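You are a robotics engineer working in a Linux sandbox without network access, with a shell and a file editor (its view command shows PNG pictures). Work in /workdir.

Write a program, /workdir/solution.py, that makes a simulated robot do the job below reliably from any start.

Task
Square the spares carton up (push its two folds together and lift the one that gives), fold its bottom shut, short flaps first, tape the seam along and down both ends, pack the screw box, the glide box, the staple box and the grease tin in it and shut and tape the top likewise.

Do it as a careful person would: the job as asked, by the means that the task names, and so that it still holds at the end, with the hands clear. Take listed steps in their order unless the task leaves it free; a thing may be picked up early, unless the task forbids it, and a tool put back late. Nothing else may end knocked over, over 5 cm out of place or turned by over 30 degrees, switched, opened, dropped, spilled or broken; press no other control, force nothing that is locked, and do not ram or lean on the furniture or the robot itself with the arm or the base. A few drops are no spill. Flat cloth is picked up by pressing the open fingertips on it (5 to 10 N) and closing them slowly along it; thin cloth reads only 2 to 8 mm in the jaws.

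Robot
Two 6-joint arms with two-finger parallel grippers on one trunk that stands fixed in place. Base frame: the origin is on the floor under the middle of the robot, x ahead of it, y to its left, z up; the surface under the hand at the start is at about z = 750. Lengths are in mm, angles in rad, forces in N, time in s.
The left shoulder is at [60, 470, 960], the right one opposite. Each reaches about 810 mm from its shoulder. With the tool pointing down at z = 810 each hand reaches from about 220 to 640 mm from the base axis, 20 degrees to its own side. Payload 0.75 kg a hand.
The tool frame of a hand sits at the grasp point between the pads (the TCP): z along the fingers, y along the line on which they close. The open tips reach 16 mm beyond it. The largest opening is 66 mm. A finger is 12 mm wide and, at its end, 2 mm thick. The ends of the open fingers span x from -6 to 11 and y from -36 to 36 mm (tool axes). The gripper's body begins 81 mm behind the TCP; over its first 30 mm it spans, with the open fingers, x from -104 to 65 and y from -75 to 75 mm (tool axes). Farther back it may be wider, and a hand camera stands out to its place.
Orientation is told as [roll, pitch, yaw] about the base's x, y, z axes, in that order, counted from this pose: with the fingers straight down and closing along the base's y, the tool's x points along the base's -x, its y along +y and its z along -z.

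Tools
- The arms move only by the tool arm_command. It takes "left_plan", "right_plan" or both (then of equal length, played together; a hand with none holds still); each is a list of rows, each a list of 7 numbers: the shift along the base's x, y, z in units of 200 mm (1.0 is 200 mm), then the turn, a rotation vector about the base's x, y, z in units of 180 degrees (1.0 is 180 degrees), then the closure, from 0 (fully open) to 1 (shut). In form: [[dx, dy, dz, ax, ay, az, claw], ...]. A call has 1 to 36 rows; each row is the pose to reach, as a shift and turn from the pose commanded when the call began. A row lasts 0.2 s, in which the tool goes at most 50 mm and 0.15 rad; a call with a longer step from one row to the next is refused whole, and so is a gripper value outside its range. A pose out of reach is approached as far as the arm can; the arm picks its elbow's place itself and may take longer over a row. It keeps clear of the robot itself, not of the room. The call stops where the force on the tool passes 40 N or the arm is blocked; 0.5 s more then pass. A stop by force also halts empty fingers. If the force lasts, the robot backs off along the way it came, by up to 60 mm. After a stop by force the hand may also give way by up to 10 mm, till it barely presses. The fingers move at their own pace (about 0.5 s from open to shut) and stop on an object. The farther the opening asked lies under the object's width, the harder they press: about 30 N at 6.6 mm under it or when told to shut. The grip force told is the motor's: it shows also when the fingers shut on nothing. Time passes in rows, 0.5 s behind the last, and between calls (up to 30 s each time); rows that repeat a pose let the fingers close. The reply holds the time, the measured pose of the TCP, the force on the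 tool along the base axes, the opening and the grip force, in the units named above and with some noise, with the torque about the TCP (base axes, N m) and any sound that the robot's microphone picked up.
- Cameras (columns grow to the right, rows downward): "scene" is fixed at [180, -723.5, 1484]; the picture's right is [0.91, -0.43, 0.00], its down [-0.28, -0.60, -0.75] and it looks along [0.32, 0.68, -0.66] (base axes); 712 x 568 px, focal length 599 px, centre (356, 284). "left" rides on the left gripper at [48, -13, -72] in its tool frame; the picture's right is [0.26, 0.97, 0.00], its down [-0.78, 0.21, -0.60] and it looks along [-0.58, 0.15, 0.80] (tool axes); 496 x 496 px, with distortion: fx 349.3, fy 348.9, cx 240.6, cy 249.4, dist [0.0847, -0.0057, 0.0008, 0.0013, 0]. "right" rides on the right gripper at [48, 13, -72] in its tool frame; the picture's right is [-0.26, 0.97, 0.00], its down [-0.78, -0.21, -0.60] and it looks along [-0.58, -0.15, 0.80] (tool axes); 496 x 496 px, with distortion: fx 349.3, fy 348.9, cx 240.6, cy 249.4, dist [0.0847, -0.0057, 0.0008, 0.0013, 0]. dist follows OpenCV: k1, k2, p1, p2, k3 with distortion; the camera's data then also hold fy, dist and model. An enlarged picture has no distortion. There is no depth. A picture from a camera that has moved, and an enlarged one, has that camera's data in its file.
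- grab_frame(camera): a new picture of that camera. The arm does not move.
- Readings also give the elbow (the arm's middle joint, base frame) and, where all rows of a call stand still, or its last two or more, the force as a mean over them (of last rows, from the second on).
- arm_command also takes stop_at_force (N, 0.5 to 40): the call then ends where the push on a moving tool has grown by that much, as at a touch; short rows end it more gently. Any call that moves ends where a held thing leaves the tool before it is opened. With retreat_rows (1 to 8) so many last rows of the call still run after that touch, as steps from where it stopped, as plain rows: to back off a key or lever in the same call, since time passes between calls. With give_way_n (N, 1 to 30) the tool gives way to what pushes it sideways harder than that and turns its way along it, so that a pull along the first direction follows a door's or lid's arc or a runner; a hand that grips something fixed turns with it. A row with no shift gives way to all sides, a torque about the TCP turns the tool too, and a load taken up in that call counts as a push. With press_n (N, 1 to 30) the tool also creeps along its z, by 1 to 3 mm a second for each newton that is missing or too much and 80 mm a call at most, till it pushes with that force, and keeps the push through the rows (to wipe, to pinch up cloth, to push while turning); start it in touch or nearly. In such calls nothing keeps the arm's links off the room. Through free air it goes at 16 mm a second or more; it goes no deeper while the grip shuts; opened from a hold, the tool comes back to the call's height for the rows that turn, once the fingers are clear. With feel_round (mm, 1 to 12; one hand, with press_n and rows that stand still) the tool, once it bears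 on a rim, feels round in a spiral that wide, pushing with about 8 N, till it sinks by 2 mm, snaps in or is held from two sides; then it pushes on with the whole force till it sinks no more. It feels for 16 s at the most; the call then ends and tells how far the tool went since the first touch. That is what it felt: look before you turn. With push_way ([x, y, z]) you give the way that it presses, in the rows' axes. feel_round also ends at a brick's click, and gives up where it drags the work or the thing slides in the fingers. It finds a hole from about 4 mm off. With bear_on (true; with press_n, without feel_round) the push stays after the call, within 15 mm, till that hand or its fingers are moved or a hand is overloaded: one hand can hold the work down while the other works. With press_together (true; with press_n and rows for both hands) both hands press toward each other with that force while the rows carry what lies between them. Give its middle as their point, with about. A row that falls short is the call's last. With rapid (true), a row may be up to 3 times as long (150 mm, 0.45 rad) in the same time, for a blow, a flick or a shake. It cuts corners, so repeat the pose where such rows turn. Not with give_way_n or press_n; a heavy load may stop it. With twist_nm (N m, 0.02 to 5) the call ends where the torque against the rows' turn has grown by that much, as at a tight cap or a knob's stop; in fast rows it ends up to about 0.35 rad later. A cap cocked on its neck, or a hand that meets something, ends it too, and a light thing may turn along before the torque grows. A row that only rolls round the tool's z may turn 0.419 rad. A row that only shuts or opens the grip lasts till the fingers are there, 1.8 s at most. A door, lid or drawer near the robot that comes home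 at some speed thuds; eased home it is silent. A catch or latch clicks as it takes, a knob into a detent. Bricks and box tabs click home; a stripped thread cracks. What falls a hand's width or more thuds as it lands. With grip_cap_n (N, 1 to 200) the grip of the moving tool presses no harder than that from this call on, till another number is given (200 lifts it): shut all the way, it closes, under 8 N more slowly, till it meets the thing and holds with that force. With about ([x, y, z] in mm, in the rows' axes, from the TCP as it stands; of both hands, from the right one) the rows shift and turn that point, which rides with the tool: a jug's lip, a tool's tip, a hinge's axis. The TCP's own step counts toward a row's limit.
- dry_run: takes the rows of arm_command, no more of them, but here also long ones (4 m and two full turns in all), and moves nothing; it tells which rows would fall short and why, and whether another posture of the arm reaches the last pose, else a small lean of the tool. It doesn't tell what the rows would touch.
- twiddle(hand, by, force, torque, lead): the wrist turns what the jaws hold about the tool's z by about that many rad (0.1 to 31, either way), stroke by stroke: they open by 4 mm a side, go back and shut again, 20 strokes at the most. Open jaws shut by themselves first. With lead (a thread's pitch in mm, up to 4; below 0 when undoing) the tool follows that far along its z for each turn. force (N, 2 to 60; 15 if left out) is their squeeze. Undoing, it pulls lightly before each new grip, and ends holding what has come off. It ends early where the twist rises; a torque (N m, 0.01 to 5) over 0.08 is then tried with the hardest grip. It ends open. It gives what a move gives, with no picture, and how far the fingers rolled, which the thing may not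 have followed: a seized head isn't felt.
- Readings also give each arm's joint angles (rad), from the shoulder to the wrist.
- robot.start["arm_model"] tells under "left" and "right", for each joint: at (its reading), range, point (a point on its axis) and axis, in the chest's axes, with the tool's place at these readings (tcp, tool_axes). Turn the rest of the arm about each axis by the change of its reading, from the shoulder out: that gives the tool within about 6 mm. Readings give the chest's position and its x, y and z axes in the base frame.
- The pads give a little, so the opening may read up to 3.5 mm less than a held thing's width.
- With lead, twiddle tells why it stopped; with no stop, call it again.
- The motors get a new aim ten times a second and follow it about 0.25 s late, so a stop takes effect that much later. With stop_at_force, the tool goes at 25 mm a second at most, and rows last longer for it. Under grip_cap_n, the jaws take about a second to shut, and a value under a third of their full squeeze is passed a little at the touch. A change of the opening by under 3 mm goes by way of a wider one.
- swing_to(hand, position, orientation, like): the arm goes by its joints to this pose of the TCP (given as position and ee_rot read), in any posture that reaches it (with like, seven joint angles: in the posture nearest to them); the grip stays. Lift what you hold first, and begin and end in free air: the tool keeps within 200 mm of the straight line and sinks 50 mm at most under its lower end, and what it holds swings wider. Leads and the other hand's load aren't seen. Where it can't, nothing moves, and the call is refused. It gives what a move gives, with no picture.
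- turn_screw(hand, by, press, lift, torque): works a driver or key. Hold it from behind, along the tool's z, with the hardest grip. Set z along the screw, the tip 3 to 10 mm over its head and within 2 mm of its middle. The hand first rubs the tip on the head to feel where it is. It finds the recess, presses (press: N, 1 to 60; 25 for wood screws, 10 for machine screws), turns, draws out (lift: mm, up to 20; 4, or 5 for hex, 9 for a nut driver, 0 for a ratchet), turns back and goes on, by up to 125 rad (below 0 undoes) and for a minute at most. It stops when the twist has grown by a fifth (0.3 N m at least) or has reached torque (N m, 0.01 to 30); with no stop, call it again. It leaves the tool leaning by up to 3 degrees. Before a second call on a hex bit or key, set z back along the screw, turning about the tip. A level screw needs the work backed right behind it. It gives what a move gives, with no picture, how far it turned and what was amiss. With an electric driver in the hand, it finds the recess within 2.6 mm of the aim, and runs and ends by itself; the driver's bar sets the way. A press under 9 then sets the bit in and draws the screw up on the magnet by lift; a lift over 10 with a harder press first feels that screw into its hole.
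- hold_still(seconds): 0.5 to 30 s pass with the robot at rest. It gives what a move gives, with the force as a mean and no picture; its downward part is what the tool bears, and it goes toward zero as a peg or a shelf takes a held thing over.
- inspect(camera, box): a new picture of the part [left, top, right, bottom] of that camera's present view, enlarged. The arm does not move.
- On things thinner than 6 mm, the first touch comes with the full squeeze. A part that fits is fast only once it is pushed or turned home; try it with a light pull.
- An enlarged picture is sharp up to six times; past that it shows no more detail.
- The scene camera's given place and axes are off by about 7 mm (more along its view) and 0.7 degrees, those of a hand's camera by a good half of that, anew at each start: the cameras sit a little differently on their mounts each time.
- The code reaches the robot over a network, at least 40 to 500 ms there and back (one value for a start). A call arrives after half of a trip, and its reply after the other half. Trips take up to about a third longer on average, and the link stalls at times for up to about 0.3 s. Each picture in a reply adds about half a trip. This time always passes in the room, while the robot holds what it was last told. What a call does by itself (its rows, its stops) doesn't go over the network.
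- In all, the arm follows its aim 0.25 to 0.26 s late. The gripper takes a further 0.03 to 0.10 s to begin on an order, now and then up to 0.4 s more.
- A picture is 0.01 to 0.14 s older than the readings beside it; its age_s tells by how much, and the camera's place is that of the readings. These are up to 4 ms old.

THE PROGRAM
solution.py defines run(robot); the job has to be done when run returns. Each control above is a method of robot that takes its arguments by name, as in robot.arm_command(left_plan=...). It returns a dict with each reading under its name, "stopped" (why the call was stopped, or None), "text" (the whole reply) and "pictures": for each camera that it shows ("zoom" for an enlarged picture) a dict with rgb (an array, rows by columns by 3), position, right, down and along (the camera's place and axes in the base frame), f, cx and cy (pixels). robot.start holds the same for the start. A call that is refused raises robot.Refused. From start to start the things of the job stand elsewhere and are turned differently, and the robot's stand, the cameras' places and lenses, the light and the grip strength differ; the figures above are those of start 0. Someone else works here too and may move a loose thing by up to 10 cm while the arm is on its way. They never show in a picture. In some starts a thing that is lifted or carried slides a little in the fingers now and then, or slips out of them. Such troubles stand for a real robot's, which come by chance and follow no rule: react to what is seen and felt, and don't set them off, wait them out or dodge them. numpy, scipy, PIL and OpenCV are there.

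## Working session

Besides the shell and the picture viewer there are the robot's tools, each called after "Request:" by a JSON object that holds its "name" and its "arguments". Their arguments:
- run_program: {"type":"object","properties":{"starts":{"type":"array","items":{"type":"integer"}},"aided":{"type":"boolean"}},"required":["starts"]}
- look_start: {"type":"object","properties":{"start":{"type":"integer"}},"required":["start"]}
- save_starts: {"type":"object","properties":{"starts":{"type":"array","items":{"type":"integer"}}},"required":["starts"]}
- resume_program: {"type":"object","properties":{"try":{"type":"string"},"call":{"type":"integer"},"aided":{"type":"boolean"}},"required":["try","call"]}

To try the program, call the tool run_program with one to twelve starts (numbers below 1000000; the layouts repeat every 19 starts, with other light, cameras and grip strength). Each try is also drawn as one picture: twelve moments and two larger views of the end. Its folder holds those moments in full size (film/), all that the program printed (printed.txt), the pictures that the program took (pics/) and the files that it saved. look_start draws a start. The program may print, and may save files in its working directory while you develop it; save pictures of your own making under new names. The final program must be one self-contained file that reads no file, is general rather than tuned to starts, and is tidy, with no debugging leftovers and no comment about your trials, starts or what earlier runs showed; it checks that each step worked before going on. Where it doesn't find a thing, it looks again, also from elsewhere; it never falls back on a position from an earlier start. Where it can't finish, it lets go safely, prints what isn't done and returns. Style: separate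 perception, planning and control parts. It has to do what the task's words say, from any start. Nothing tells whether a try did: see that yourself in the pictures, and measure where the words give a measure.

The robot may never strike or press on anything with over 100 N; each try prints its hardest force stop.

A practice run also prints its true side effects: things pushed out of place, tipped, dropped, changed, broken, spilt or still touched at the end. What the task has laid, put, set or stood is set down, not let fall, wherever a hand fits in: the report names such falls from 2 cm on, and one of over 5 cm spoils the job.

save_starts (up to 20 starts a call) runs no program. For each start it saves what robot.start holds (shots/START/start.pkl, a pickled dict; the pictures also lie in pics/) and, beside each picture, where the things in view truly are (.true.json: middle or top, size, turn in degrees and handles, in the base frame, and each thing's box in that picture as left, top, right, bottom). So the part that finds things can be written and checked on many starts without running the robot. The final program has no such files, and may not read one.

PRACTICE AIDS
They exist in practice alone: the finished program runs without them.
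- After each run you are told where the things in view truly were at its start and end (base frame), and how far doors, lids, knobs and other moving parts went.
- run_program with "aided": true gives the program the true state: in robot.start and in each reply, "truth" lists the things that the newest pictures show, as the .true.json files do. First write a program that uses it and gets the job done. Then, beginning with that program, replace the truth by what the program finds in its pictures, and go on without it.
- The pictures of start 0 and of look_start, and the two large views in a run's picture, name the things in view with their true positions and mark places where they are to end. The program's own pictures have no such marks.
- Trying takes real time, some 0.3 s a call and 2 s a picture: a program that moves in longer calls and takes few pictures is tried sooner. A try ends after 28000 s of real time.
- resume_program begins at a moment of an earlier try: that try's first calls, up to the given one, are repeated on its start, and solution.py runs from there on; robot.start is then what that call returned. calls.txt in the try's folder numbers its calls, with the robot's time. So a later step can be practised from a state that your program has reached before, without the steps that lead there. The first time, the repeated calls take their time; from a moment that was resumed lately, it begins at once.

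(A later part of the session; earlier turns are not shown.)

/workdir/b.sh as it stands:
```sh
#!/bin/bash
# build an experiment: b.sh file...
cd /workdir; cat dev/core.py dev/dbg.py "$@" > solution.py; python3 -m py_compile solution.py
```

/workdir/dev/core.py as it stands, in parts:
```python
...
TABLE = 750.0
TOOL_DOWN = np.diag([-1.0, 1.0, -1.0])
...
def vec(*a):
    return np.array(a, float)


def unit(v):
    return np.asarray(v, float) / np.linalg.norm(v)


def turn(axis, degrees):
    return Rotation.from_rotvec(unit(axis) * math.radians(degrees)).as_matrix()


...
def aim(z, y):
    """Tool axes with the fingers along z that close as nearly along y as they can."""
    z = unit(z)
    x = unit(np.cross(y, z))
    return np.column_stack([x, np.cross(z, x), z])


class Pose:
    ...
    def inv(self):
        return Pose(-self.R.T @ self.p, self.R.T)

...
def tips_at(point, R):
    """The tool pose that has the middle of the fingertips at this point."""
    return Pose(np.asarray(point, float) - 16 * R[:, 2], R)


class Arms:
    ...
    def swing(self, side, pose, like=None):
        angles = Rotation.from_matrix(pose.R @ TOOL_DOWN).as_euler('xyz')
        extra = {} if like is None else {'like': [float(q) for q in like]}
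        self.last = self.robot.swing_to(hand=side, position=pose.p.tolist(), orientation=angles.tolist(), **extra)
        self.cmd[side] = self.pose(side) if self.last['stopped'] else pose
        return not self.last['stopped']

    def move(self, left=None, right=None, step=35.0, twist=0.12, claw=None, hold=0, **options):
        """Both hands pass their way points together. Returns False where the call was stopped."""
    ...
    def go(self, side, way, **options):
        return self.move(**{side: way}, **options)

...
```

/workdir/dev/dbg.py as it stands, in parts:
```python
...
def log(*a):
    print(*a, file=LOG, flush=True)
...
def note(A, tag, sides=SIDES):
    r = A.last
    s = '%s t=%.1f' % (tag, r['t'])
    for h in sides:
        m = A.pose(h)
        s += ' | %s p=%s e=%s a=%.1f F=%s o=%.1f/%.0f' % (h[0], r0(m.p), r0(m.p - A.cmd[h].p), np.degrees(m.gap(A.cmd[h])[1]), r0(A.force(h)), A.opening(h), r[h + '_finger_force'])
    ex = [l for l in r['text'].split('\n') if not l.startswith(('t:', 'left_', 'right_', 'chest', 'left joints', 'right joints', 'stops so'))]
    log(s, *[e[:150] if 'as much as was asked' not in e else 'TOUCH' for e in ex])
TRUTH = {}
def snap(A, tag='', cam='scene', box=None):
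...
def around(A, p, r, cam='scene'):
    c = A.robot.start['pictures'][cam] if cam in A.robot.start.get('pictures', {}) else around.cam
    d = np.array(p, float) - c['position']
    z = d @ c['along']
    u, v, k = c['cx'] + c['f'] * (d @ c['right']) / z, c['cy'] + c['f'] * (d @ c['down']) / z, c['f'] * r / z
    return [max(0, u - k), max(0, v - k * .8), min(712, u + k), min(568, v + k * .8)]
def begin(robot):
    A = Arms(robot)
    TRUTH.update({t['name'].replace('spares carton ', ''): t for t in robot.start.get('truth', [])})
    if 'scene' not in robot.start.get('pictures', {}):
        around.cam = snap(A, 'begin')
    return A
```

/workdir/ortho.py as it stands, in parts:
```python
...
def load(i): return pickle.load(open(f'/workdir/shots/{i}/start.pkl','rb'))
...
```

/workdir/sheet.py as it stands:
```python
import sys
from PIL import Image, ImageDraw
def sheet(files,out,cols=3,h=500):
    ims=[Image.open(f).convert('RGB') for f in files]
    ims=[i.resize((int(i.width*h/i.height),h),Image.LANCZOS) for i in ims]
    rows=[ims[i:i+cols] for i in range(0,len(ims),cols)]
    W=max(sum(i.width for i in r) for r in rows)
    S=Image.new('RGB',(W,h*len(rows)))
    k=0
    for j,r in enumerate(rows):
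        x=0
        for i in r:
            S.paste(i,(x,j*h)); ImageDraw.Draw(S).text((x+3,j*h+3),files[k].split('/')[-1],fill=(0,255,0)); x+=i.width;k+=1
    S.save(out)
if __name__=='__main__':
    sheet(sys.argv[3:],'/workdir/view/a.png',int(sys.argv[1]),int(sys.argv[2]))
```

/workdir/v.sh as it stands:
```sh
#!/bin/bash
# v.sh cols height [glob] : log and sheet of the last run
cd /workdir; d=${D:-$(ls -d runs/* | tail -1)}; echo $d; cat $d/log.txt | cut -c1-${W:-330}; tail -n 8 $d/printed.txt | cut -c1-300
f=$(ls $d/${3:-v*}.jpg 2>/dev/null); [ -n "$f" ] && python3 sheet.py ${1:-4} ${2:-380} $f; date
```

View /workdir/runs/012_start17/film.png

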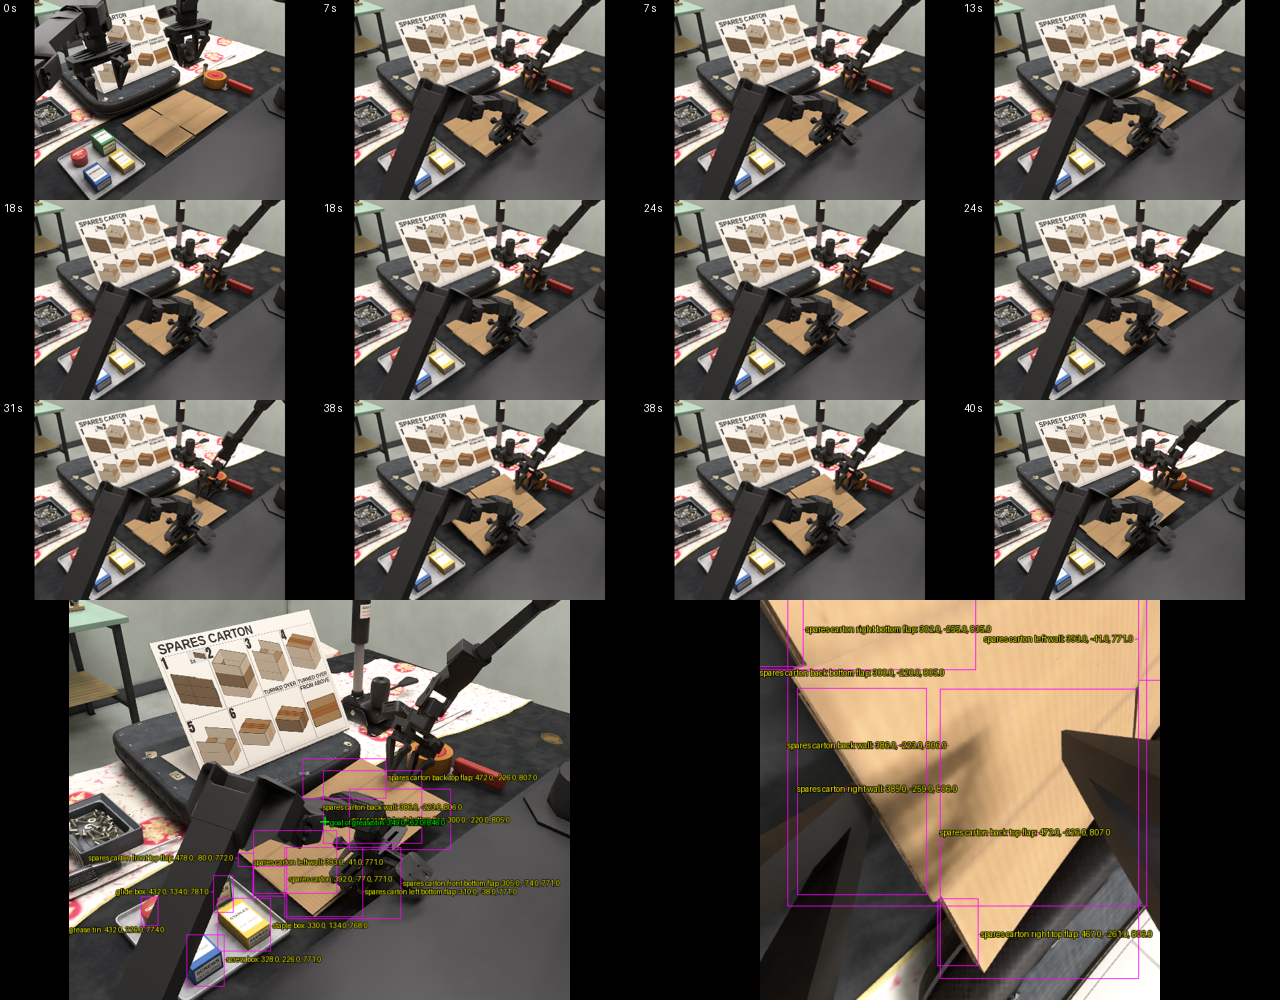

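View /workdir/shots/17/pics/000_scene.png

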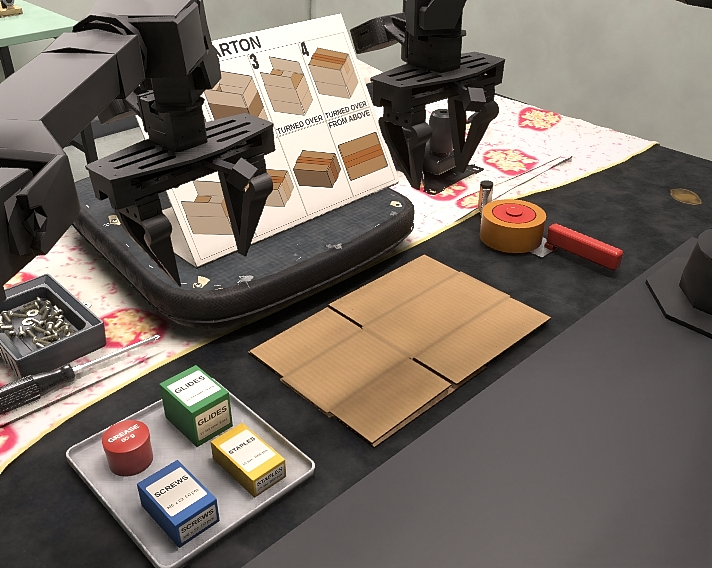

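```bash
cd /workdir; ./v.sh 3 420; python3 - <<'E'
import json
d=json.load(open('shots/17/pics/000_scene.true.json'))
for t in d['things']:
    print({k:v for k,v in t.items() if k not in('box','shut_open')})
E
```

```text
runs/012_start17
-133 [-2.5, -135.3, 1.4]
-126 [-0.6, -125.8, 1.8]
-123 [-1.3, -123.3, 1.7]
-120 [6.0, -117.9, 1.7]
-117 [-5.3, -119.5, 1.4]
-114 [2.0, -112.8, 3.7]
  snap 1 l bbf=0 btf=0 bw=178 fbf=-0.1 ftf=0 lbf=0 ltf=0 lw=2 rbf=-0 | ton 387,-104,752 y-91 t0 | gun 409,-530,779 y0 t0
down t=27.6 | r p=381,-362,786 e=-1,-1,7 a=1.0 F=3,-1,4 o=65.6/0
in t=31.2 | r p=385,-338,784 e=3,-21,1 a=1.9 F=-2,-12,0 o=65.6/0
  snap 2 r bbf=0 btf=0 bw=178 fbf=-0.1 lbf=0 lw=2 rbf=-0 rtf=-0 rw=2 | ton 388,-103,752 y-90 t0 | gun 409,-530,779 y0 t0
a6 t=33.3 | l p=255,-85,773 e=0,-1,0 a=0.4 F=-5,13,19 o=40.9/3 | r p=384,-337,796 e=2,-18,-4 a=1.7 F=4,-9,-10 o=65.6/1
  snap 3 a6 bbf=0 btf=0 bw=175.2 fbf=-0.4 lbf=0.9 lw=4.8 rbf=-0 rtf=-0 rw=4.8 | ton 387,-102,760 y-90 t4 | gun 409,-530,779 y0 t0
a12 t=35.2 | l p=254,-86,773 e=-1,-1,0 a=0.4 F=-6,16,21 o=40.9/3 | r p=384,-336,808 e=2,-20,-5 a=1.9 F=3,-9,-10 o=65.6/1
  snap 4 a12 bbf=0 btf=0 bw=175.5 fbf=-2.1 lbf=2.5 lw=4.5 rbf=-0 rtf=-0 rw=4.5 | ton 386,-102,774 y-90 t9 | gun 409,-530,779 y0 t0
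a20 t=37.4 | l p=254,-86,773 e=-1,-1,0 a=0.1 F=-5,12,20 o=41.0/2 | r p=385,-334,826 e=3,-23,-5 a=2.2 F=1,-11,-8 o=65.6/0
  snap 5 a20 bbf=0 btf=0 bw=176.1 fbf=-2.2 lbf=2.6 lw=3.9 rbf=-0 rtf=-0 rw=3.9 | ton 382,-99,795 y-88 t19 | gun 409,-530,779 y0 t0
a30 t=39.7 | l p=254,-86,771 e=-1,-2,-2 a=0.1 F=-5,12,18 o=40.4/0 | r p=376,-309,847 e=-6,-7,-4 a=1.4 F=1,-1,-8 o=65.6/0
  snap 6 a30 bbf=0.7 btf=0.1 bw=178 fbf=-0.1 ftf=-0.1 lbf=0.5 lw=2 rbf=-0.2 rtf=-0.1 rw=2 | ton 392,-77,771 y-92 t10
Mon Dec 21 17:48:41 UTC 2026
{'name': 'spares carton', 'centre': [379.0, -100.0, 752.0], 'size': [220.0, 96.0, 4.0], 'yaw': -90.0, 'tilt': 0, 'foot_top_z': [750.0, 754.0]}
{'name': 'screw box', 'centre': [328.0, 226.0, 771.0], 'size': [50.0, 75.0, 35.0], 'yaw': -90.0, 'tilt': 0, 'foot_top_z': [754.0, 789.0]}
{'name': 'spares carton inside', 'top': [337.0, -100.0, 828.0], 'size': [208.0, 138.0], 'yaw': -90.0}
{'name': 'glide box', 'centre': [432.0, 134.0, 781.0], 'size': [52.0, 70.0, 55.0], 'yaw': -90.0, 'tilt': 0, 'foot_top_z': [754.0, 809.0]}
{'name': 'staple box', 'centre': [330.0, 134.0, 768.0], 'size': [45.0, 80.0, 28.0], 'yaw': -90.0, 'tilt': 0, 'foot_top_z': [754.0, 782.0]}
{'name': 'grease tin', 'centre': [432.0, 226.0, 774.0], 'size': [52.0, 52.0, 40.0], 'yaw': -90.0, 'tilt': 0, 'foot_top_z': [754.0, 794.0]}
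{'name': 'picking tray', 'centre': [380.0, 180.0, 757.0], 'size': [200.0, 220.0, 14.0], 'yaw': -90.0, 'tilt': 0, 'foot_top_z': [750.0, 764.0]}
{'name': 'spares carton left bottom flap', 'centre': [297.0, -65.0, 758.0], 'handles': [[267.0, -89.0, 759.0]], 'moves': 'turns', 'axis': [0.0, -1.0, 0.03], 'pivot': [335.0, -65.0, 758.0], 'now': 0.0}
{'name': 'spares carton front bottom flap', 'centre': [293.0, -100.0, 752.0], 'handles': [[263.0, -64.0, 752.0]], 'moves': 'turns', 'axis': [0.0, 1.0, 0.0], 'pivot': [331.0, -100.0, 752.0], 'now': 0.0}
{'name': 'spares carton left wall', 'centre': [379.0, -65.0, 758.0], 'moves': 'turns', 'axis': [-1.0, 0.0, 0.0], 'pivot': [379.0, -140.0, 759.0], 'now': 2.0}
{'name': 'spares carton back bottom flap', 'centre': [293.0, -250.0, 761.0], 'handles': [[263.0, -286.0, 761.0]], 'moves': 'turns', 'axis': [0.0, -1.0, 0.0], 'pivot': [331.0, -250.0, 761.0], 'now': 0.0}
{'name': 'spares carton back wall', 'centre': [379.0, -250.0, 761.0], 'moves': 'turns', 'axis': [-1.0, 0.0, 0.0], 'pivot': [379.0, -360.0, 759.0], 'now': 178.0}
{'name': 'spares carton left top flap', 'centre': [462.0, -65.0, 758.0], 'handles': [[492.0, -65.0, 758.0]], 'moves': 'turns', 'axis': [0.0, 1.0, -0.03], 'pivot': [424.0, -65.0, 758.0], 'now': 0.0}
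{'name': 'spares carton right bottom flap', 'centre': [297.0, -285.0, 754.0], 'handles': [[267.0, -261.0, 754.0]], 'moves': 'turns', 'axis': [0.0, 1.0, -0.03], 'pivot': [335.0, -285.0, 754.0], 'now': -0.0}
{'name': 'spares carton front top flap', 'centre': [466.0, -100.0, 752.0], 'handles': [[496.0, -100.0, 752.0]], 'moves': 'turns', 'axis': [0.0, -1.0, 0.0], 'pivot': [428.0, -100.0, 752.0], 'now': 0.0}
{'name': 'screw', 'centre': [586.0, 24.0, 821.0], 'size': [11.0, 11.0, 26.0], 'yaw': -90.0, 'tilt': 0, 'foot_top_z': [808.0, 834.0]}
```

```bash
cd /workdir; python3 - <<'E'
import json,glob,pickle,numpy as np
for i in range(19):
    T={}
    for f in glob.glob(f'shots/{i}/pics/*.true.json'):
        for t in json.load(open(f))['things']: T[t['name']]=t
    s=pickle.load(open(f'shots/{i}/start.pkl','rb'))
    g=lambda n:(('%4d,%4d y%4d'%(T[n]['centre'][0],T[n]['centre'][1],T[n]['yaw'])) if n in T else '      -        ')
    print(i, 'C',g('spares carton'),'| tray',g('picking tray'),'| gun',g('red tape gun'),'| cam',np.round(s['pictures']['scene']['position']).astype(int).tolist())
E
python3 sheet.py 5 256 $(for i in $(seq 0 18); do echo shots/$i/pics/000_scene.png; done)
```

```text
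0 C  442,-150 y-101 | tray  423, 221 y  64 | gun       -         | cam [180, -724, 1484]
1 C  429,-150 y -90 | tray  425, 241 y -26 | gun       -         | cam [47, 408, 1665]
2 C  341,  27 y -91 | tray  382, 284 y -12 | gun       -         | cam [-19, -314, 1656]
3 C  350, -94 y -89 | tray  384, 304 y-161 | gun       -         | cam [268, -648, 1571]
4 C  407,-150 y-100 | tray  410, 236 y -11 | gun       -         | cam [23, -1047, 2211]
5 C       -         | tray  439, 298 y-180 | gun       -         | cam [235, 521, 1648]
6 C  429,-200 y -90 | tray  418, 117 y 166 | gun       -         | cam [340, -861, 1432]
7 C  389,-217 y -97 | tray  388, 190 y   9 | gun       -         | cam [278, -806, 1484]
8 C  393,-140 y -91 | tray  369, 145 y  98 | gun       -         | cam [159, -771, 1403]
9 C  329,   0 y -90 | tray  304, 386 y  88 | gun       -         | cam [-101, 742, 1948]
10 C  336, -64 y -93 | tray  326, 284 y  19 | gun       -         | cam [-95, -475, 1539]
11 C  370,-106 y -92 | tray  327, 176 y  96 | gun       -         | cam [204, -705, 1552]
12 C  385, -47 y-100 | tray  416, 371 y   0 | gun       -         | cam [-5, 762, 1890]
13 C  434, -67 y -83 | tray  438, 367 y 114 | gun       -         | cam [-469, 893, 2093]
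14 C  329,   0 y -90 | tray  300, 362 y   5 | gun       -         | cam [12, 261, 1782]
15 C  362,-162 y -89 | tray  321, 210 y-167 | gun       -         | cam [104, -683, 1557]
16 C  421, -57 y -90 | tray  416, 279 y   2 | gun       -         | cam [-398, 868, 2110]
17 C  379,-100 y -90 | tray  380, 180 y -90 | gun       -         | cam [-183, 456, 1387]
18 C  404,-136 y-107 | tray  385, 308 y 109 | gun       -         | cam [180, -713, 1487]
```

View /workdir/view/a.png

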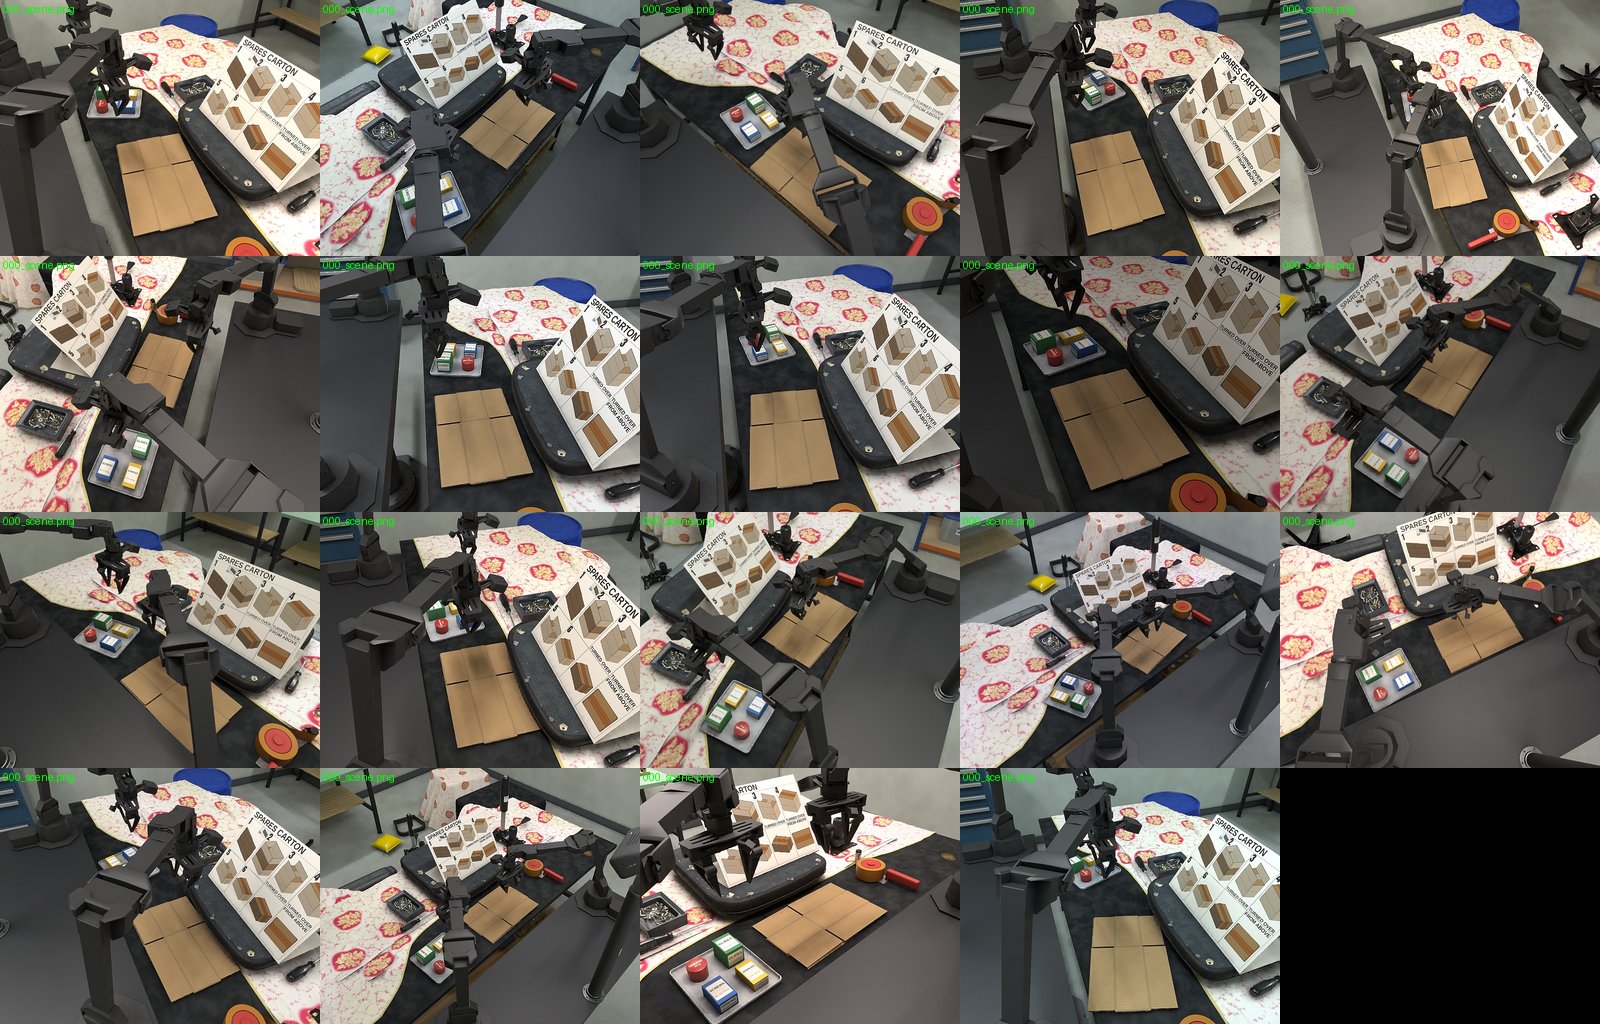

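```bash
cd /workdir; cat > dev/e2.py <<'E'
def frame():
    c = TRUTH['spares carton']
    return Pose([c['centre'][0], c['centre'][1], TABLE], turn(Z, c['yaw']))
def run(robot):
    A = begin(robot)
    C = frame()
    u, v = C.R[:, 0], C.R[:, 1]
    box = around(A, C @ vec(75, 0, 60), 270)
    L = lambda a, b, z, t=35: tips_at(C @ vec(a, b, z), turn(v, -t) @ aim(-Z, -v))
    def R(b, z, t=16, a=180):
        Q = turn(u, t) @ aim(-Z, v)
        return Pose(C @ vec(a, b, z) - Q @ vec(3, -33, 16), Q)
    A.move([L(70, 0, 200), L(70, 0, 40)], [R(-150, 150), R(-150, 25)], hold=1); note(A, 'over')
    A.move(L(70, 0, -8), R(-150, 0), step=8, hold=2); note(A, 'down')
    A.go('right', R(-112, 2), step=6, hold=2); note(A, 'push'); snap(A, 'push', box=box)
    for a in (20, 45, 90):
        t = math.radians(a)
        A.go('right', [R(-48 - 62 * math.cos(s), 2 + 62 * math.sin(s), 16 * (1 - s / 1.57)) for s in np.linspace(t - .3, t, 3)], step=8, hold=1); note(A, 'f%d' % a); snap(A, 'f%d' % a, box=box)
    A.go('right', R(-85, 64, 0), hold=4); snap(A, 'rel', box=box)
E
./b.sh dev/e2.py
```

```text
(no output)
```

Request:
{"name": "run_program", "arguments": {"starts": [16], "aided": true}}

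```text
start 16: the program ran to its end; ended at 26 s after 12 calls; force stops 0; side effects: carton back is still touched; picture: runs/013_start16/film.png
truly, at the start (base frame, mm): spares carton middle [421.0, -57.0, 752.0], turned -90.0 degrees; screw box middle [372.0, 225.0, 771.0], turned 2.0 degrees; spares carton inside top [379.0, -57.0, 828.0], turned -90.0 degrees; glide box middle [460.0, 333.0, 781.0], turned 2.0 degrees; staple box middle [464.0, 231.0, 768.0], turned 2.0 degrees; grease tin middle [368.0, 329.0, 774.0], turned 2.0 degrees; spares carton front bottom flap middle [335.0, -57.0, 752.0], turned to 0.0 degrees (shut 90.0, open 0.0); spares carton left bottom flap middle [338.0, -22.0, 758.0], turned to 0.0 degrees (shut 90.0, open 0.0); spares carton back bottom flap middle [335.0, -207.0, 761.0], turned to 0.0 degrees (shut 90.0, open 0.0); spares carton left wall middle [421.0, -22.0, 758.0], turned to 2.0 degrees (shut 90.0, open 0.0); spares carton back wall middle [421.0, -207.0, 761.0], turned to 178.0 degrees (shut 90.0, open 0.0); spares carton front top flap middle [507.0, -57.0, 752.0], turned to 0.0 degrees (shut 90.0, open 0.0); spares carton left top flap middle [503.0, -22.0, 758.0], turned to 0.0 degrees (shut 90.0, open 0.0); spares carton back top flap middle [508.0, -207.0, 761.0], turned to 0.0 degrees (shut 90.0, open 0.0); picking tray middle [416.0, 279.0, 757.0], turned 2.0 degrees; screw middle [636.0, 24.0, 821.0], turned -90.0 degrees
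truly, at the end (base frame, mm): spares carton middle [426.0, -70.0, 752.0], turned -88.0 degrees; screw box middle [372.0, 225.0, 771.0], turned 2.0 degrees; spares carton inside top [383.0, -72.0, 828.0], turned -88.0 degrees; glide box middle [460.0, 333.0, 781.0], turned 2.0 degrees; staple box middle [464.0, 231.0, 768.0], turned 2.0 degrees; grease tin middle [368.0, 329.0, 774.0], turned 2.0 degrees; spares carton back bottom flap middle [345.0, -223.0, 760.0], turned to 0.4 degrees (shut 90.0, open 0.0); spares carton left wall middle [424.0, -35.0, 758.0], turned to 2.0 degrees (shut 90.0, open 0.0); spares carton back wall middle [431.0, -220.0, 761.0], turned to 178.0 degrees (shut 90.0, open 0.0); spares carton front bottom flap middle [339.0, -73.0, 752.0], turned to 0.1 degrees (shut 90.0, open 0.0); spares carton front top flap middle [512.0, -67.0, 752.0], turned to 0.0 degrees (shut 90.0, open 0.0); spares carton left bottom flap middle [342.0, -38.0, 758.0], turned to 0.0 degrees (shut 90.0, open 0.0); spares carton left top flap middle [507.0, -32.0, 758.0], turned to 0.0 degrees (shut 90.0, open 0.0); spares carton back top flap middle [518.0, -217.0, 761.0], turned to 0.0 degrees (shut 90.0, open 0.0); screw middle [636.0, 24.0, 821.0], turned -90.0 degrees; red tape gun middle [459.0, -530.0, 779.0], turned 0.0 degrees
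truly, parts that move: spares carton front bottom flap turns from 90 (shut) to 0 (open) degrees: 0 at the start, 0 to 0.1 on the way, 0.1 at the end; spares carton left bottom flap turns from 90 (shut) to 0 (open) degrees: 0 at the start, 0 to 0 on the way, 0 at the end; spares carton back bottom flap turns from 90 (shut) to 0 (open) degrees: 0 at the start, -5.9 to 0.4 on the way, 0.4 at the end; spares carton left wall turns from 90 (shut) to 0 (open) degrees: 2 at the start, 2 to 2 on the way, 2 at the end; spares carton back wall turns from 90 (shut) to 0 (open) degrees: 178 at the start, 178 to 178 on the way, 178 at the end; spares carton front top flap turns from 90 (shut) to 0 (open) degrees: 0 at the start, 0 to 0 on the way, 0 at the end; spares carton left top flap turns from 90 (shut) to 0 (open) degrees: 0 at the start, 0 to 0 on the way, 0 at the end; spares carton back top flap turns from 90 (shut) to 0 (open) degrees: 0 at the start, 0 to 0 on the way, 0 at the end
```

```bash
cd /workdir; ./v.sh 3 400
```

```text
runs/013_start16
over t=3.5 | l p=414,-87,964 e=0,0,0 a=0.0 F=-5,7,1 o=66.1/0 | r p=300,-231,932 e=0,0,0 a=0.0 F=7,8,-1 o=65.9/0 left hand out of reach, approached as far as the arm can: row 13 (row 13: the arm is stretched; short by 4.0 mm and 0.017 rad)
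down t=10.3 | l p=424,-120,783 e=3,-2,28 a=2.7 F=-8,14,20 o=66.1/0 | r p=299,-238,780 e=1,2,6 a=1.2 F=1,2,4 o=65.9/0
push t=13.0 | l p=425,-120,783 e=4,-3,28 a=2.9 F=-6,12,20 o=66.1/0 | r p=330,-242,778 e=-6,-2,2 a=0.7 F=-8,-7,3 o=65.9/0
  snap 1 push bbf=0.4 btf=0 bw=178 fbf=0.1 ftf=0 lbf=0 ltf=0 lw=2 | ton 425,-69,752 y-89 t0 | gun 459,-530,779 y0 t0
f20 t=15.9 | l p=425,-121,783 e=4,-3,28 a=3.2 F=-6,10,17 o=66.1/0 | r p=334,-244,788 e=-10,-4,-8 a=1.5 F=-3,-1,-11 o=65.9/0
  snap 2 f20 bbf=-5.9 btf=0 bw=178 fbf=0.1 ftf=0 lbf=0 ltf=0 lw=2 rbf=-0 | ton 425,-70,752 y-88 t0
f45 t=18.9 | l p=426,-121,783 e=5,-3,28 a=3.4 F=-5,8,18 o=66.1/0 | r p=354,-243,813 e=-5,-3,-3 a=0.3 F=-2,-2,-5 o=65.9/0
  snap 3 f45 bbf=0.4 btf=0 bw=178 fbf=0.1 ftf=0 lbf=0 ltf=0 lw=2 | ton 426,-70,752 y-88 t0 | gun 459,-530,779 y0 t0
f90 t=22.4 | l p=426,-121,783 e=5,-4,28 a=3.5 F=-3,7,18 o=66.1/0 | r p=402,-241,831 e=-4,-1,1 a=0.5 F=-8,-4,1 o=65.9/0
  snap 4 f90 bbf=0.4 btf=0 bw=178 fbf=0.1 ftf=0 lbf=0 ltf=0 lw=2 | ton 426,-70,752 y-88 t0 | gun 459,-530,779 y0 t0
  snap 5 rel bbf=0.4 btf=0 bw=178 fbf=0.1 ftf=0 lbf=0 ltf=0 lw=2 | ton 426,-70,752 y-88 t0 | gun 459,-530,779 y0 t0
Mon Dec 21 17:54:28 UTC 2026
```

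View /workdir/view/a.png

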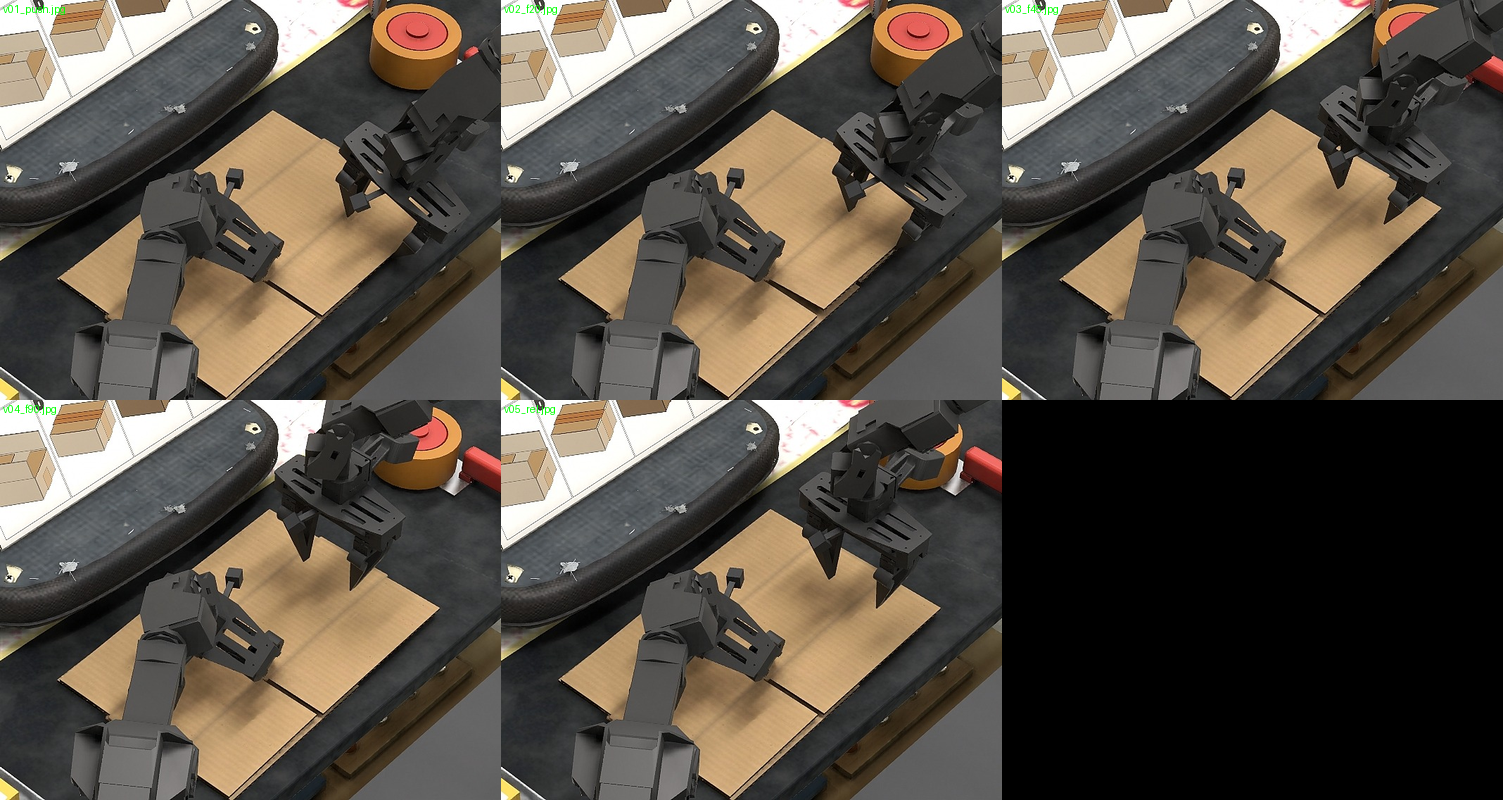

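```bash
cd /workdir
cat > dev/e3.py <<'E'
def look(eye, at, side, up=Z):
    # tool pose that puts the hand camera at eye looking at 'at'
    s = 1 if side == 'left' else -1
    cam = Pose(vec(48, -13 * s, -72), np.column_stack([unit(vec(.26 * s, .97, 0)), unit(vec(-.78, .21 * s, -.6)), unit(vec(-.58, .15 * s, .8))]))
    cam.R = Rotation.from_matrix(cam.R).as_matrix()
    al = unit(at - eye); ri = unit(np.cross(al, up)); R = np.column_stack([ri, np.cross(al, ri), al])
    return Pose(eye, R) @ cam.inv()
def zoom(A, tag, side, p, r):
    pic = snap(A, tag + '_full', side)
    d = p - pic['position']; z = d @ pic['along']
    u, v, k = pic['cx'] + pic['f'] * (d @ pic['right']) / z, pic['cy'] + pic['f'] * (d @ pic['down']) / z, pic['f'] * r / z
    return snap(A, tag, side, [max(0, u - k), max(0, v - k), min(496, u + k), min(496, v + k)])
def run(robot):
    A = begin(robot)
    G = vec(409, -530, 779)
    A.swing('right', Pose(G + vec(90, 0, 330), TOOL_DOWN @ turn(Y, 25)))
    pic = snap(A, 'top', 'right'); log(TRUTH['red tape gun'], pic['position'], pic['along'])
    A.swing('right', Pose(G + vec(130, 10, 130), TOOL_DOWN @ turn(Y, 10)))
    zoom(A, 'nose', 'right', G + vec(110, 20, 0), 70)
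    A.swing('right', Pose(G + vec(60, 150, 110), turn(X, -35) @ turn(Z, -90) @ TOOL_DOWN))
    zoom(A, 'side', 'right', G + vec(110, 20, 0), 80)
    snap(A, 'sc', box=around(A, G, 170))
    snap(A, 'sc2', box=around(A, G + vec(100, 20, 0), 80))
    snap(A, 'leaf', box=around(A, vec(700, -130, 960), 260))
E
./b.sh dev/e3.py
```

```text
(no output)
```

Request:
{"name": "run_program", "arguments": {"starts": [17], "aided": true}}

```text
start 17: the program crashed; ended at 0 s after 1 calls; force stops 0; side effects: none; picture: runs/014_start17/film.png
truly, at the start (base frame, mm): spares carton middle [379.0, -100.0, 752.0], turned -90.0 degrees; screw box middle [328.0, 226.0, 771.0], turned -90.0 degrees; spares carton inside top [337.0, -100.0, 828.0], turned -90.0 degrees; glide box middle [432.0, 134.0, 781.0], turned -90.0 degrees; staple box middle [330.0, 134.0, 768.0], turned -90.0 degrees; grease tin middle [432.0, 226.0, 774.0], turned -90.0 degrees; picking tray middle [380.0, 180.0, 757.0], turned -90.0 degrees; spares carton left bottom flap middle [297.0, -65.0, 758.0], turned to 0.0 degrees (shut 90.0, open 0.0); spares carton front bottom flap middle [293.0, -100.0, 752.0], turned to 0.0 degrees (shut 90.0, open 0.0); spares carton left wall middle [379.0, -65.0, 758.0], turned to 2.0 degrees (shut 90.0, open 0.0); spares carton back bottom flap middle [293.0, -250.0, 761.0], turned to 0.0 degrees (shut 90.0, open 0.0); spares carton back wall middle [379.0, -250.0, 761.0], turned to 178.0 degrees (shut 90.0, open 0.0); spares carton left top flap middle [462.0, -65.0, 758.0], turned to 0.0 degrees (shut 90.0, open 0.0); spares carton right bottom flap middle [297.0, -285.0, 754.0], turned to -0.0 degrees (shut 90.0, open 0.0); spares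 carton front top flap middle [466.0, -100.0, 752.0], turned to 0.0 degrees (shut 90.0, open 0.0); screw middle [586.0, 24.0, 821.0], turned -90.0 degrees
truly, at the end (base frame, mm): spares carton middle [379.0, -100.0, 752.0], turned -90.0 degrees; screw box middle [328.0, 226.0, 771.0], turned -90.0 degrees; spares carton inside top [337.0, -100.0, 828.0], turned -90.0 degrees; glide box middle [432.0, 134.0, 781.0], turned -90.0 degrees; staple box middle [330.0, 134.0, 768.0], turned -90.0 degrees; grease tin middle [432.0, 226.0, 774.0], turned -90.0 degrees; picking tray middle [380.0, 180.0, 757.0], turned -90.0 degrees; spares carton left bottom flap middle [297.0, -65.0, 758.0], turned to 0.0 degrees (shut 90.0, open 0.0); spares carton front bottom flap middle [293.0, -100.0, 752.0], turned to 0.0 degrees (shut 90.0, open 0.0); spares carton left wall middle [379.0, -65.0, 758.0], turned to 2.0 degrees (shut 90.0, open 0.0); spares carton back bottom flap middle [293.0, -250.0, 761.0], turned to 0.0 degrees (shut 90.0, open 0.0); spares carton back wall middle [379.0, -250.0, 761.0], turned to 178.0 degrees (shut 90.0, open 0.0); spares carton left top flap middle [462.0, -65.0, 758.0], turned to 0.0 degrees (shut 90.0, open 0.0); spares carton right bottom flap middle [297.0, -285.0, 754.0], turned to -0.0 degrees (shut 90.0, open 0.0); spares carton front top flap middle [466.0, -100.0, 752.0], turned to 0.0 degrees (shut 90.0, open 0.0); screw middle [586.0, 24.0, 821.0], turned -90.0 degrees
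truly, parts that move: spares carton left bottom flap turns from 90 (shut) to 0 (open) degrees: 0 at the start, 0 to 0 on the way, 0 at the end; spares carton front bottom flap turns from 90 (shut) to 0 (open) degrees: 0 at the start, 0 to 0 on the way, 0 at the end; spares carton left wall turns from 90 (shut) to 0 (open) degrees: 2 at the start, 2 to 2 on the way, 2 at the end; spares carton back bottom flap turns from 90 (shut) to 0 (open) degrees: 0 at the start, 0 to 0 on the way, 0 at the end; spares carton back wall turns from 90 (shut) to 0 (open) degrees: 178 at the start, 178 to 178 on the way, 178 at the end; spares carton left top flap turns from 90 (shut) to 0 (open) degrees: 0 at the start, 0 to 0 on the way, 0 at the end; spares carton right bottom flap turns from 90 (shut) to 0 (open) degrees: -0 at the start, -0 to -0 on the way, -0 at the end; spares carton front top flap turns from 90 (shut) to 0 (open) degrees: 0 at the start, 0 to 0 on the way, 0 at the end
Traceback (most recent call last):
  File "solution.py", line 206, in run
    A.swing('right', Pose(G + vec(90, 0, 330), TOOL_DOWN @ turn(Y, 25)))
    ~~~~~~~^^^^^^^^^^^^^^^^^^^^^^^^^^^^^^^^^^^^^^^^^^^^^^^^^^^^^^^^^^^^^
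  File "solution.py", line 95, in swing
    self.last = self.robot.swing_to(hand=side, position=pose.p.tolist(), orientation=angles.tolist(), **extra)
                ~~~~~~~~~~~~~~~~~~~^^^^^^^^^^^^^^^^^^^^^^^^^^^^^^^^^^^^^^^^^^^^^^^^^^^^^^^^^^^^^^^^^^^^^^^^^^^
Refused: it found no way there; nothing moved
```

```bash
cd /workdir; W=600 ./v.sh 4 450 | grep -v snap
```

```text
runs/014_start17
    self.last = self.robot.swing_to(hand=side, position=pose.p.tolist(), orientation=angles.tolist(), **extra)
                ~~~~~~~~~~~~~~~~~~~^^^^^^^^^^^^^^^^^^^^^^^^^^^^^^^^^^^^^^^^^^^^^^^^^^^^^^^^^^^^^^^^^^^^^^^^^^^
           ~~~~~~~~~~~~^^
Refused: it found no way there; nothing moved
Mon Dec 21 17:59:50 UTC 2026
```

View /workdir/view/a.png

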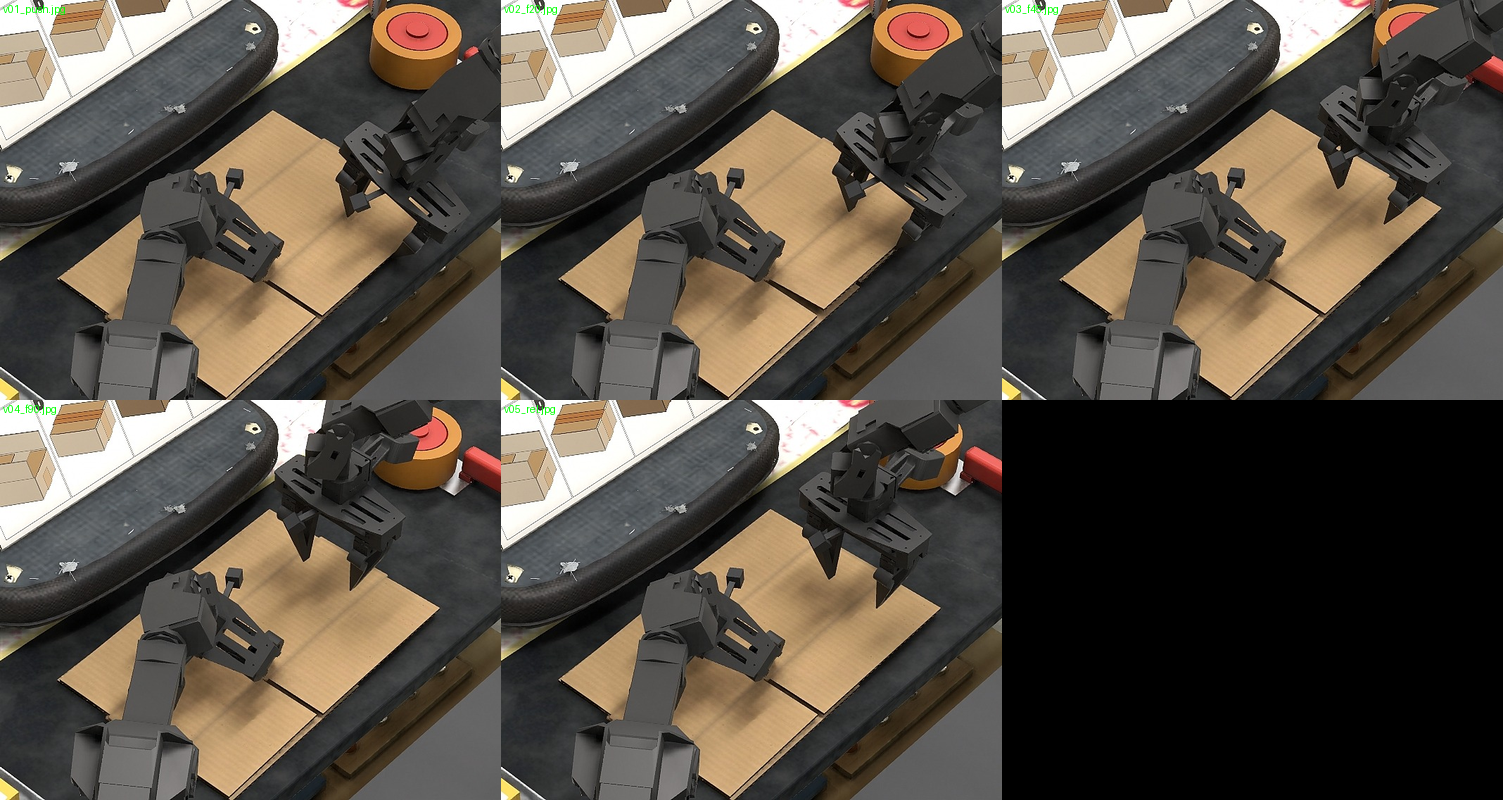

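```bash
cd /workdir; sed -i 's#^f=#rm -f view/a.png; f=#' v.sh; python3 - <<'E'
import pickle,numpy as np
np.set_printoptions(precision=3,suppress=True)
for i in (17,):
    s=pickle.load(open(f'shots/{i}/start.pkl','rb'))
    print([k for k in s])
    for h in ('left','right'):
        m=s['arm_model'][h]
        for k,v in m.items():
            if isinstance(v,list) and isinstance(v[0],dict):
                for j in v: print(j)
            else: print(k,v)
        print(s[h+'_position'],s[h+'_ee_rot'])
for i in range(19):
    s=pickle.load(open(f'shots/{i}/start.pkl','rb'))
    print(s['chest position'],end=' ')
E
```

```text
['stopped', 'text', 't', 'left_position', 'left_ee_rot', 'left_ft_force', 'left_moment', 'left_opening', 'left_finger_force', 'left_joint angles', 'left_elbow', 'right_position', 'right_ee_rot', 'right_ft_force', 'right_moment', 'right_opening', 'right_finger_force', 'right_joint angles', 'right_elbow', 'chest position', 'chest axes', 'pictures', 'arm_model']
at [0.87441, 0.10699, 0.0, 1.4282, 0.00279, 1.62281, 0.87144]
range [[-3.05433, 3.05433], [-1.81514, 1.22173], [0.0, 0.0], [0.03491, 3.10669], [-3.05433, 3.05433], [-1.8326, 2.19911], [-3.05433, 3.05433]]
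point [[60.0, 470.0, -48.1], [60.0, 470.0, 0.0], [60.0, 470.0, 0.0], [118.5, 400.0, 291.9], [246.7, 246.7, 299.1], [310.8, 170.0, 302.6], [309.5, 171.1, 197.9]]
axis [[0.0, 0.0, -1.0], [0.7672, 0.6415, 0.0], [0.0, 0.0, 0.0], [0.7672, 0.6415, 0.0], [-0.6411, 0.7667, -0.0357], [0.7672, 0.6414, -0.0028], [0.0126, -0.0107, 0.9999]]
slides [False, False, False, False, False, False, False]
tcp [308.4, 172.1, 102.9]
tool_axes [[-0.9999, 0.0023, 0.0118], [0.0024, 0.9999, 0.0106], [-0.0118, 0.0107, -0.9999]]
[308.5, 172.0, 1062.8] [0.01, 0.012, -0.002]
at [1.05662, 0.27925, 0.0, 1.13953, -0.00052, 1.73748, 1.05278]
range [[-3.05433, 3.05433], [-1.81514, 1.22173], [0.0, 0.0], [0.03491, 3.10669], [-3.05433, 3.05433], [-1.8326, 2.19911], [-3.05433, 3.05433]]
point [[60.0, -470.0, -48.0], [60.0, -470.0, 0.0], [60.0, -470.0, 0.0], [128.8, -348.2, 272.0], [226.1, -176.0, 302.3], [274.7, -90.0, 317.4], [274.0, -91.3, 212.7]]
axis [[0.0, 0.0, 1.0], [-0.8707, 0.4919, 0.0], [0.0, 0.0, 0.0], [-0.8707, 0.4919, 0.0], [0.4862, 0.8606, 0.1515], [-0.8706, 0.4919, -0.0005], [-0.0067, -0.013, -0.9999]]
slides [False, False, False, False, False, False, False]
tcp [273.4, -92.6, 117.7]
tool_axes [[-1.0, -0.0028, 0.006], [-0.0029, 0.9999, -0.013], [-0.0059, -0.013, -0.9999]]
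[273.4, -92.5, 1077.7] [-0.012, 0.005, 0.002]
[-0.1, -0.0, 960.1] [0.2, 0.0, 959.8] [-0.2, 0.1, 960.0] [-0.0, -0.1, 960.1] [0.0, -0.0, 960.0] [-0.0, 0.0, 960.3] [0.1, 0.1, 959.8] [0.1, 0.1, 960.0] [0.2, -0.2, 960.0] [0.1, 0.0, 960.0] [-0.0, 0.1, 959.9] [0.0, 0.1, 960.0] [0.0, 0.0, 960.1] [-0.0, -0.1, 960.1] [-0.0, -0.1, 960.1] [-0.0, 0.0, 960.1] [-0.1, 0.1, 960.2] [0.2, 0.1, 959.9] [-0.0, -0.0, 960.0] 
```

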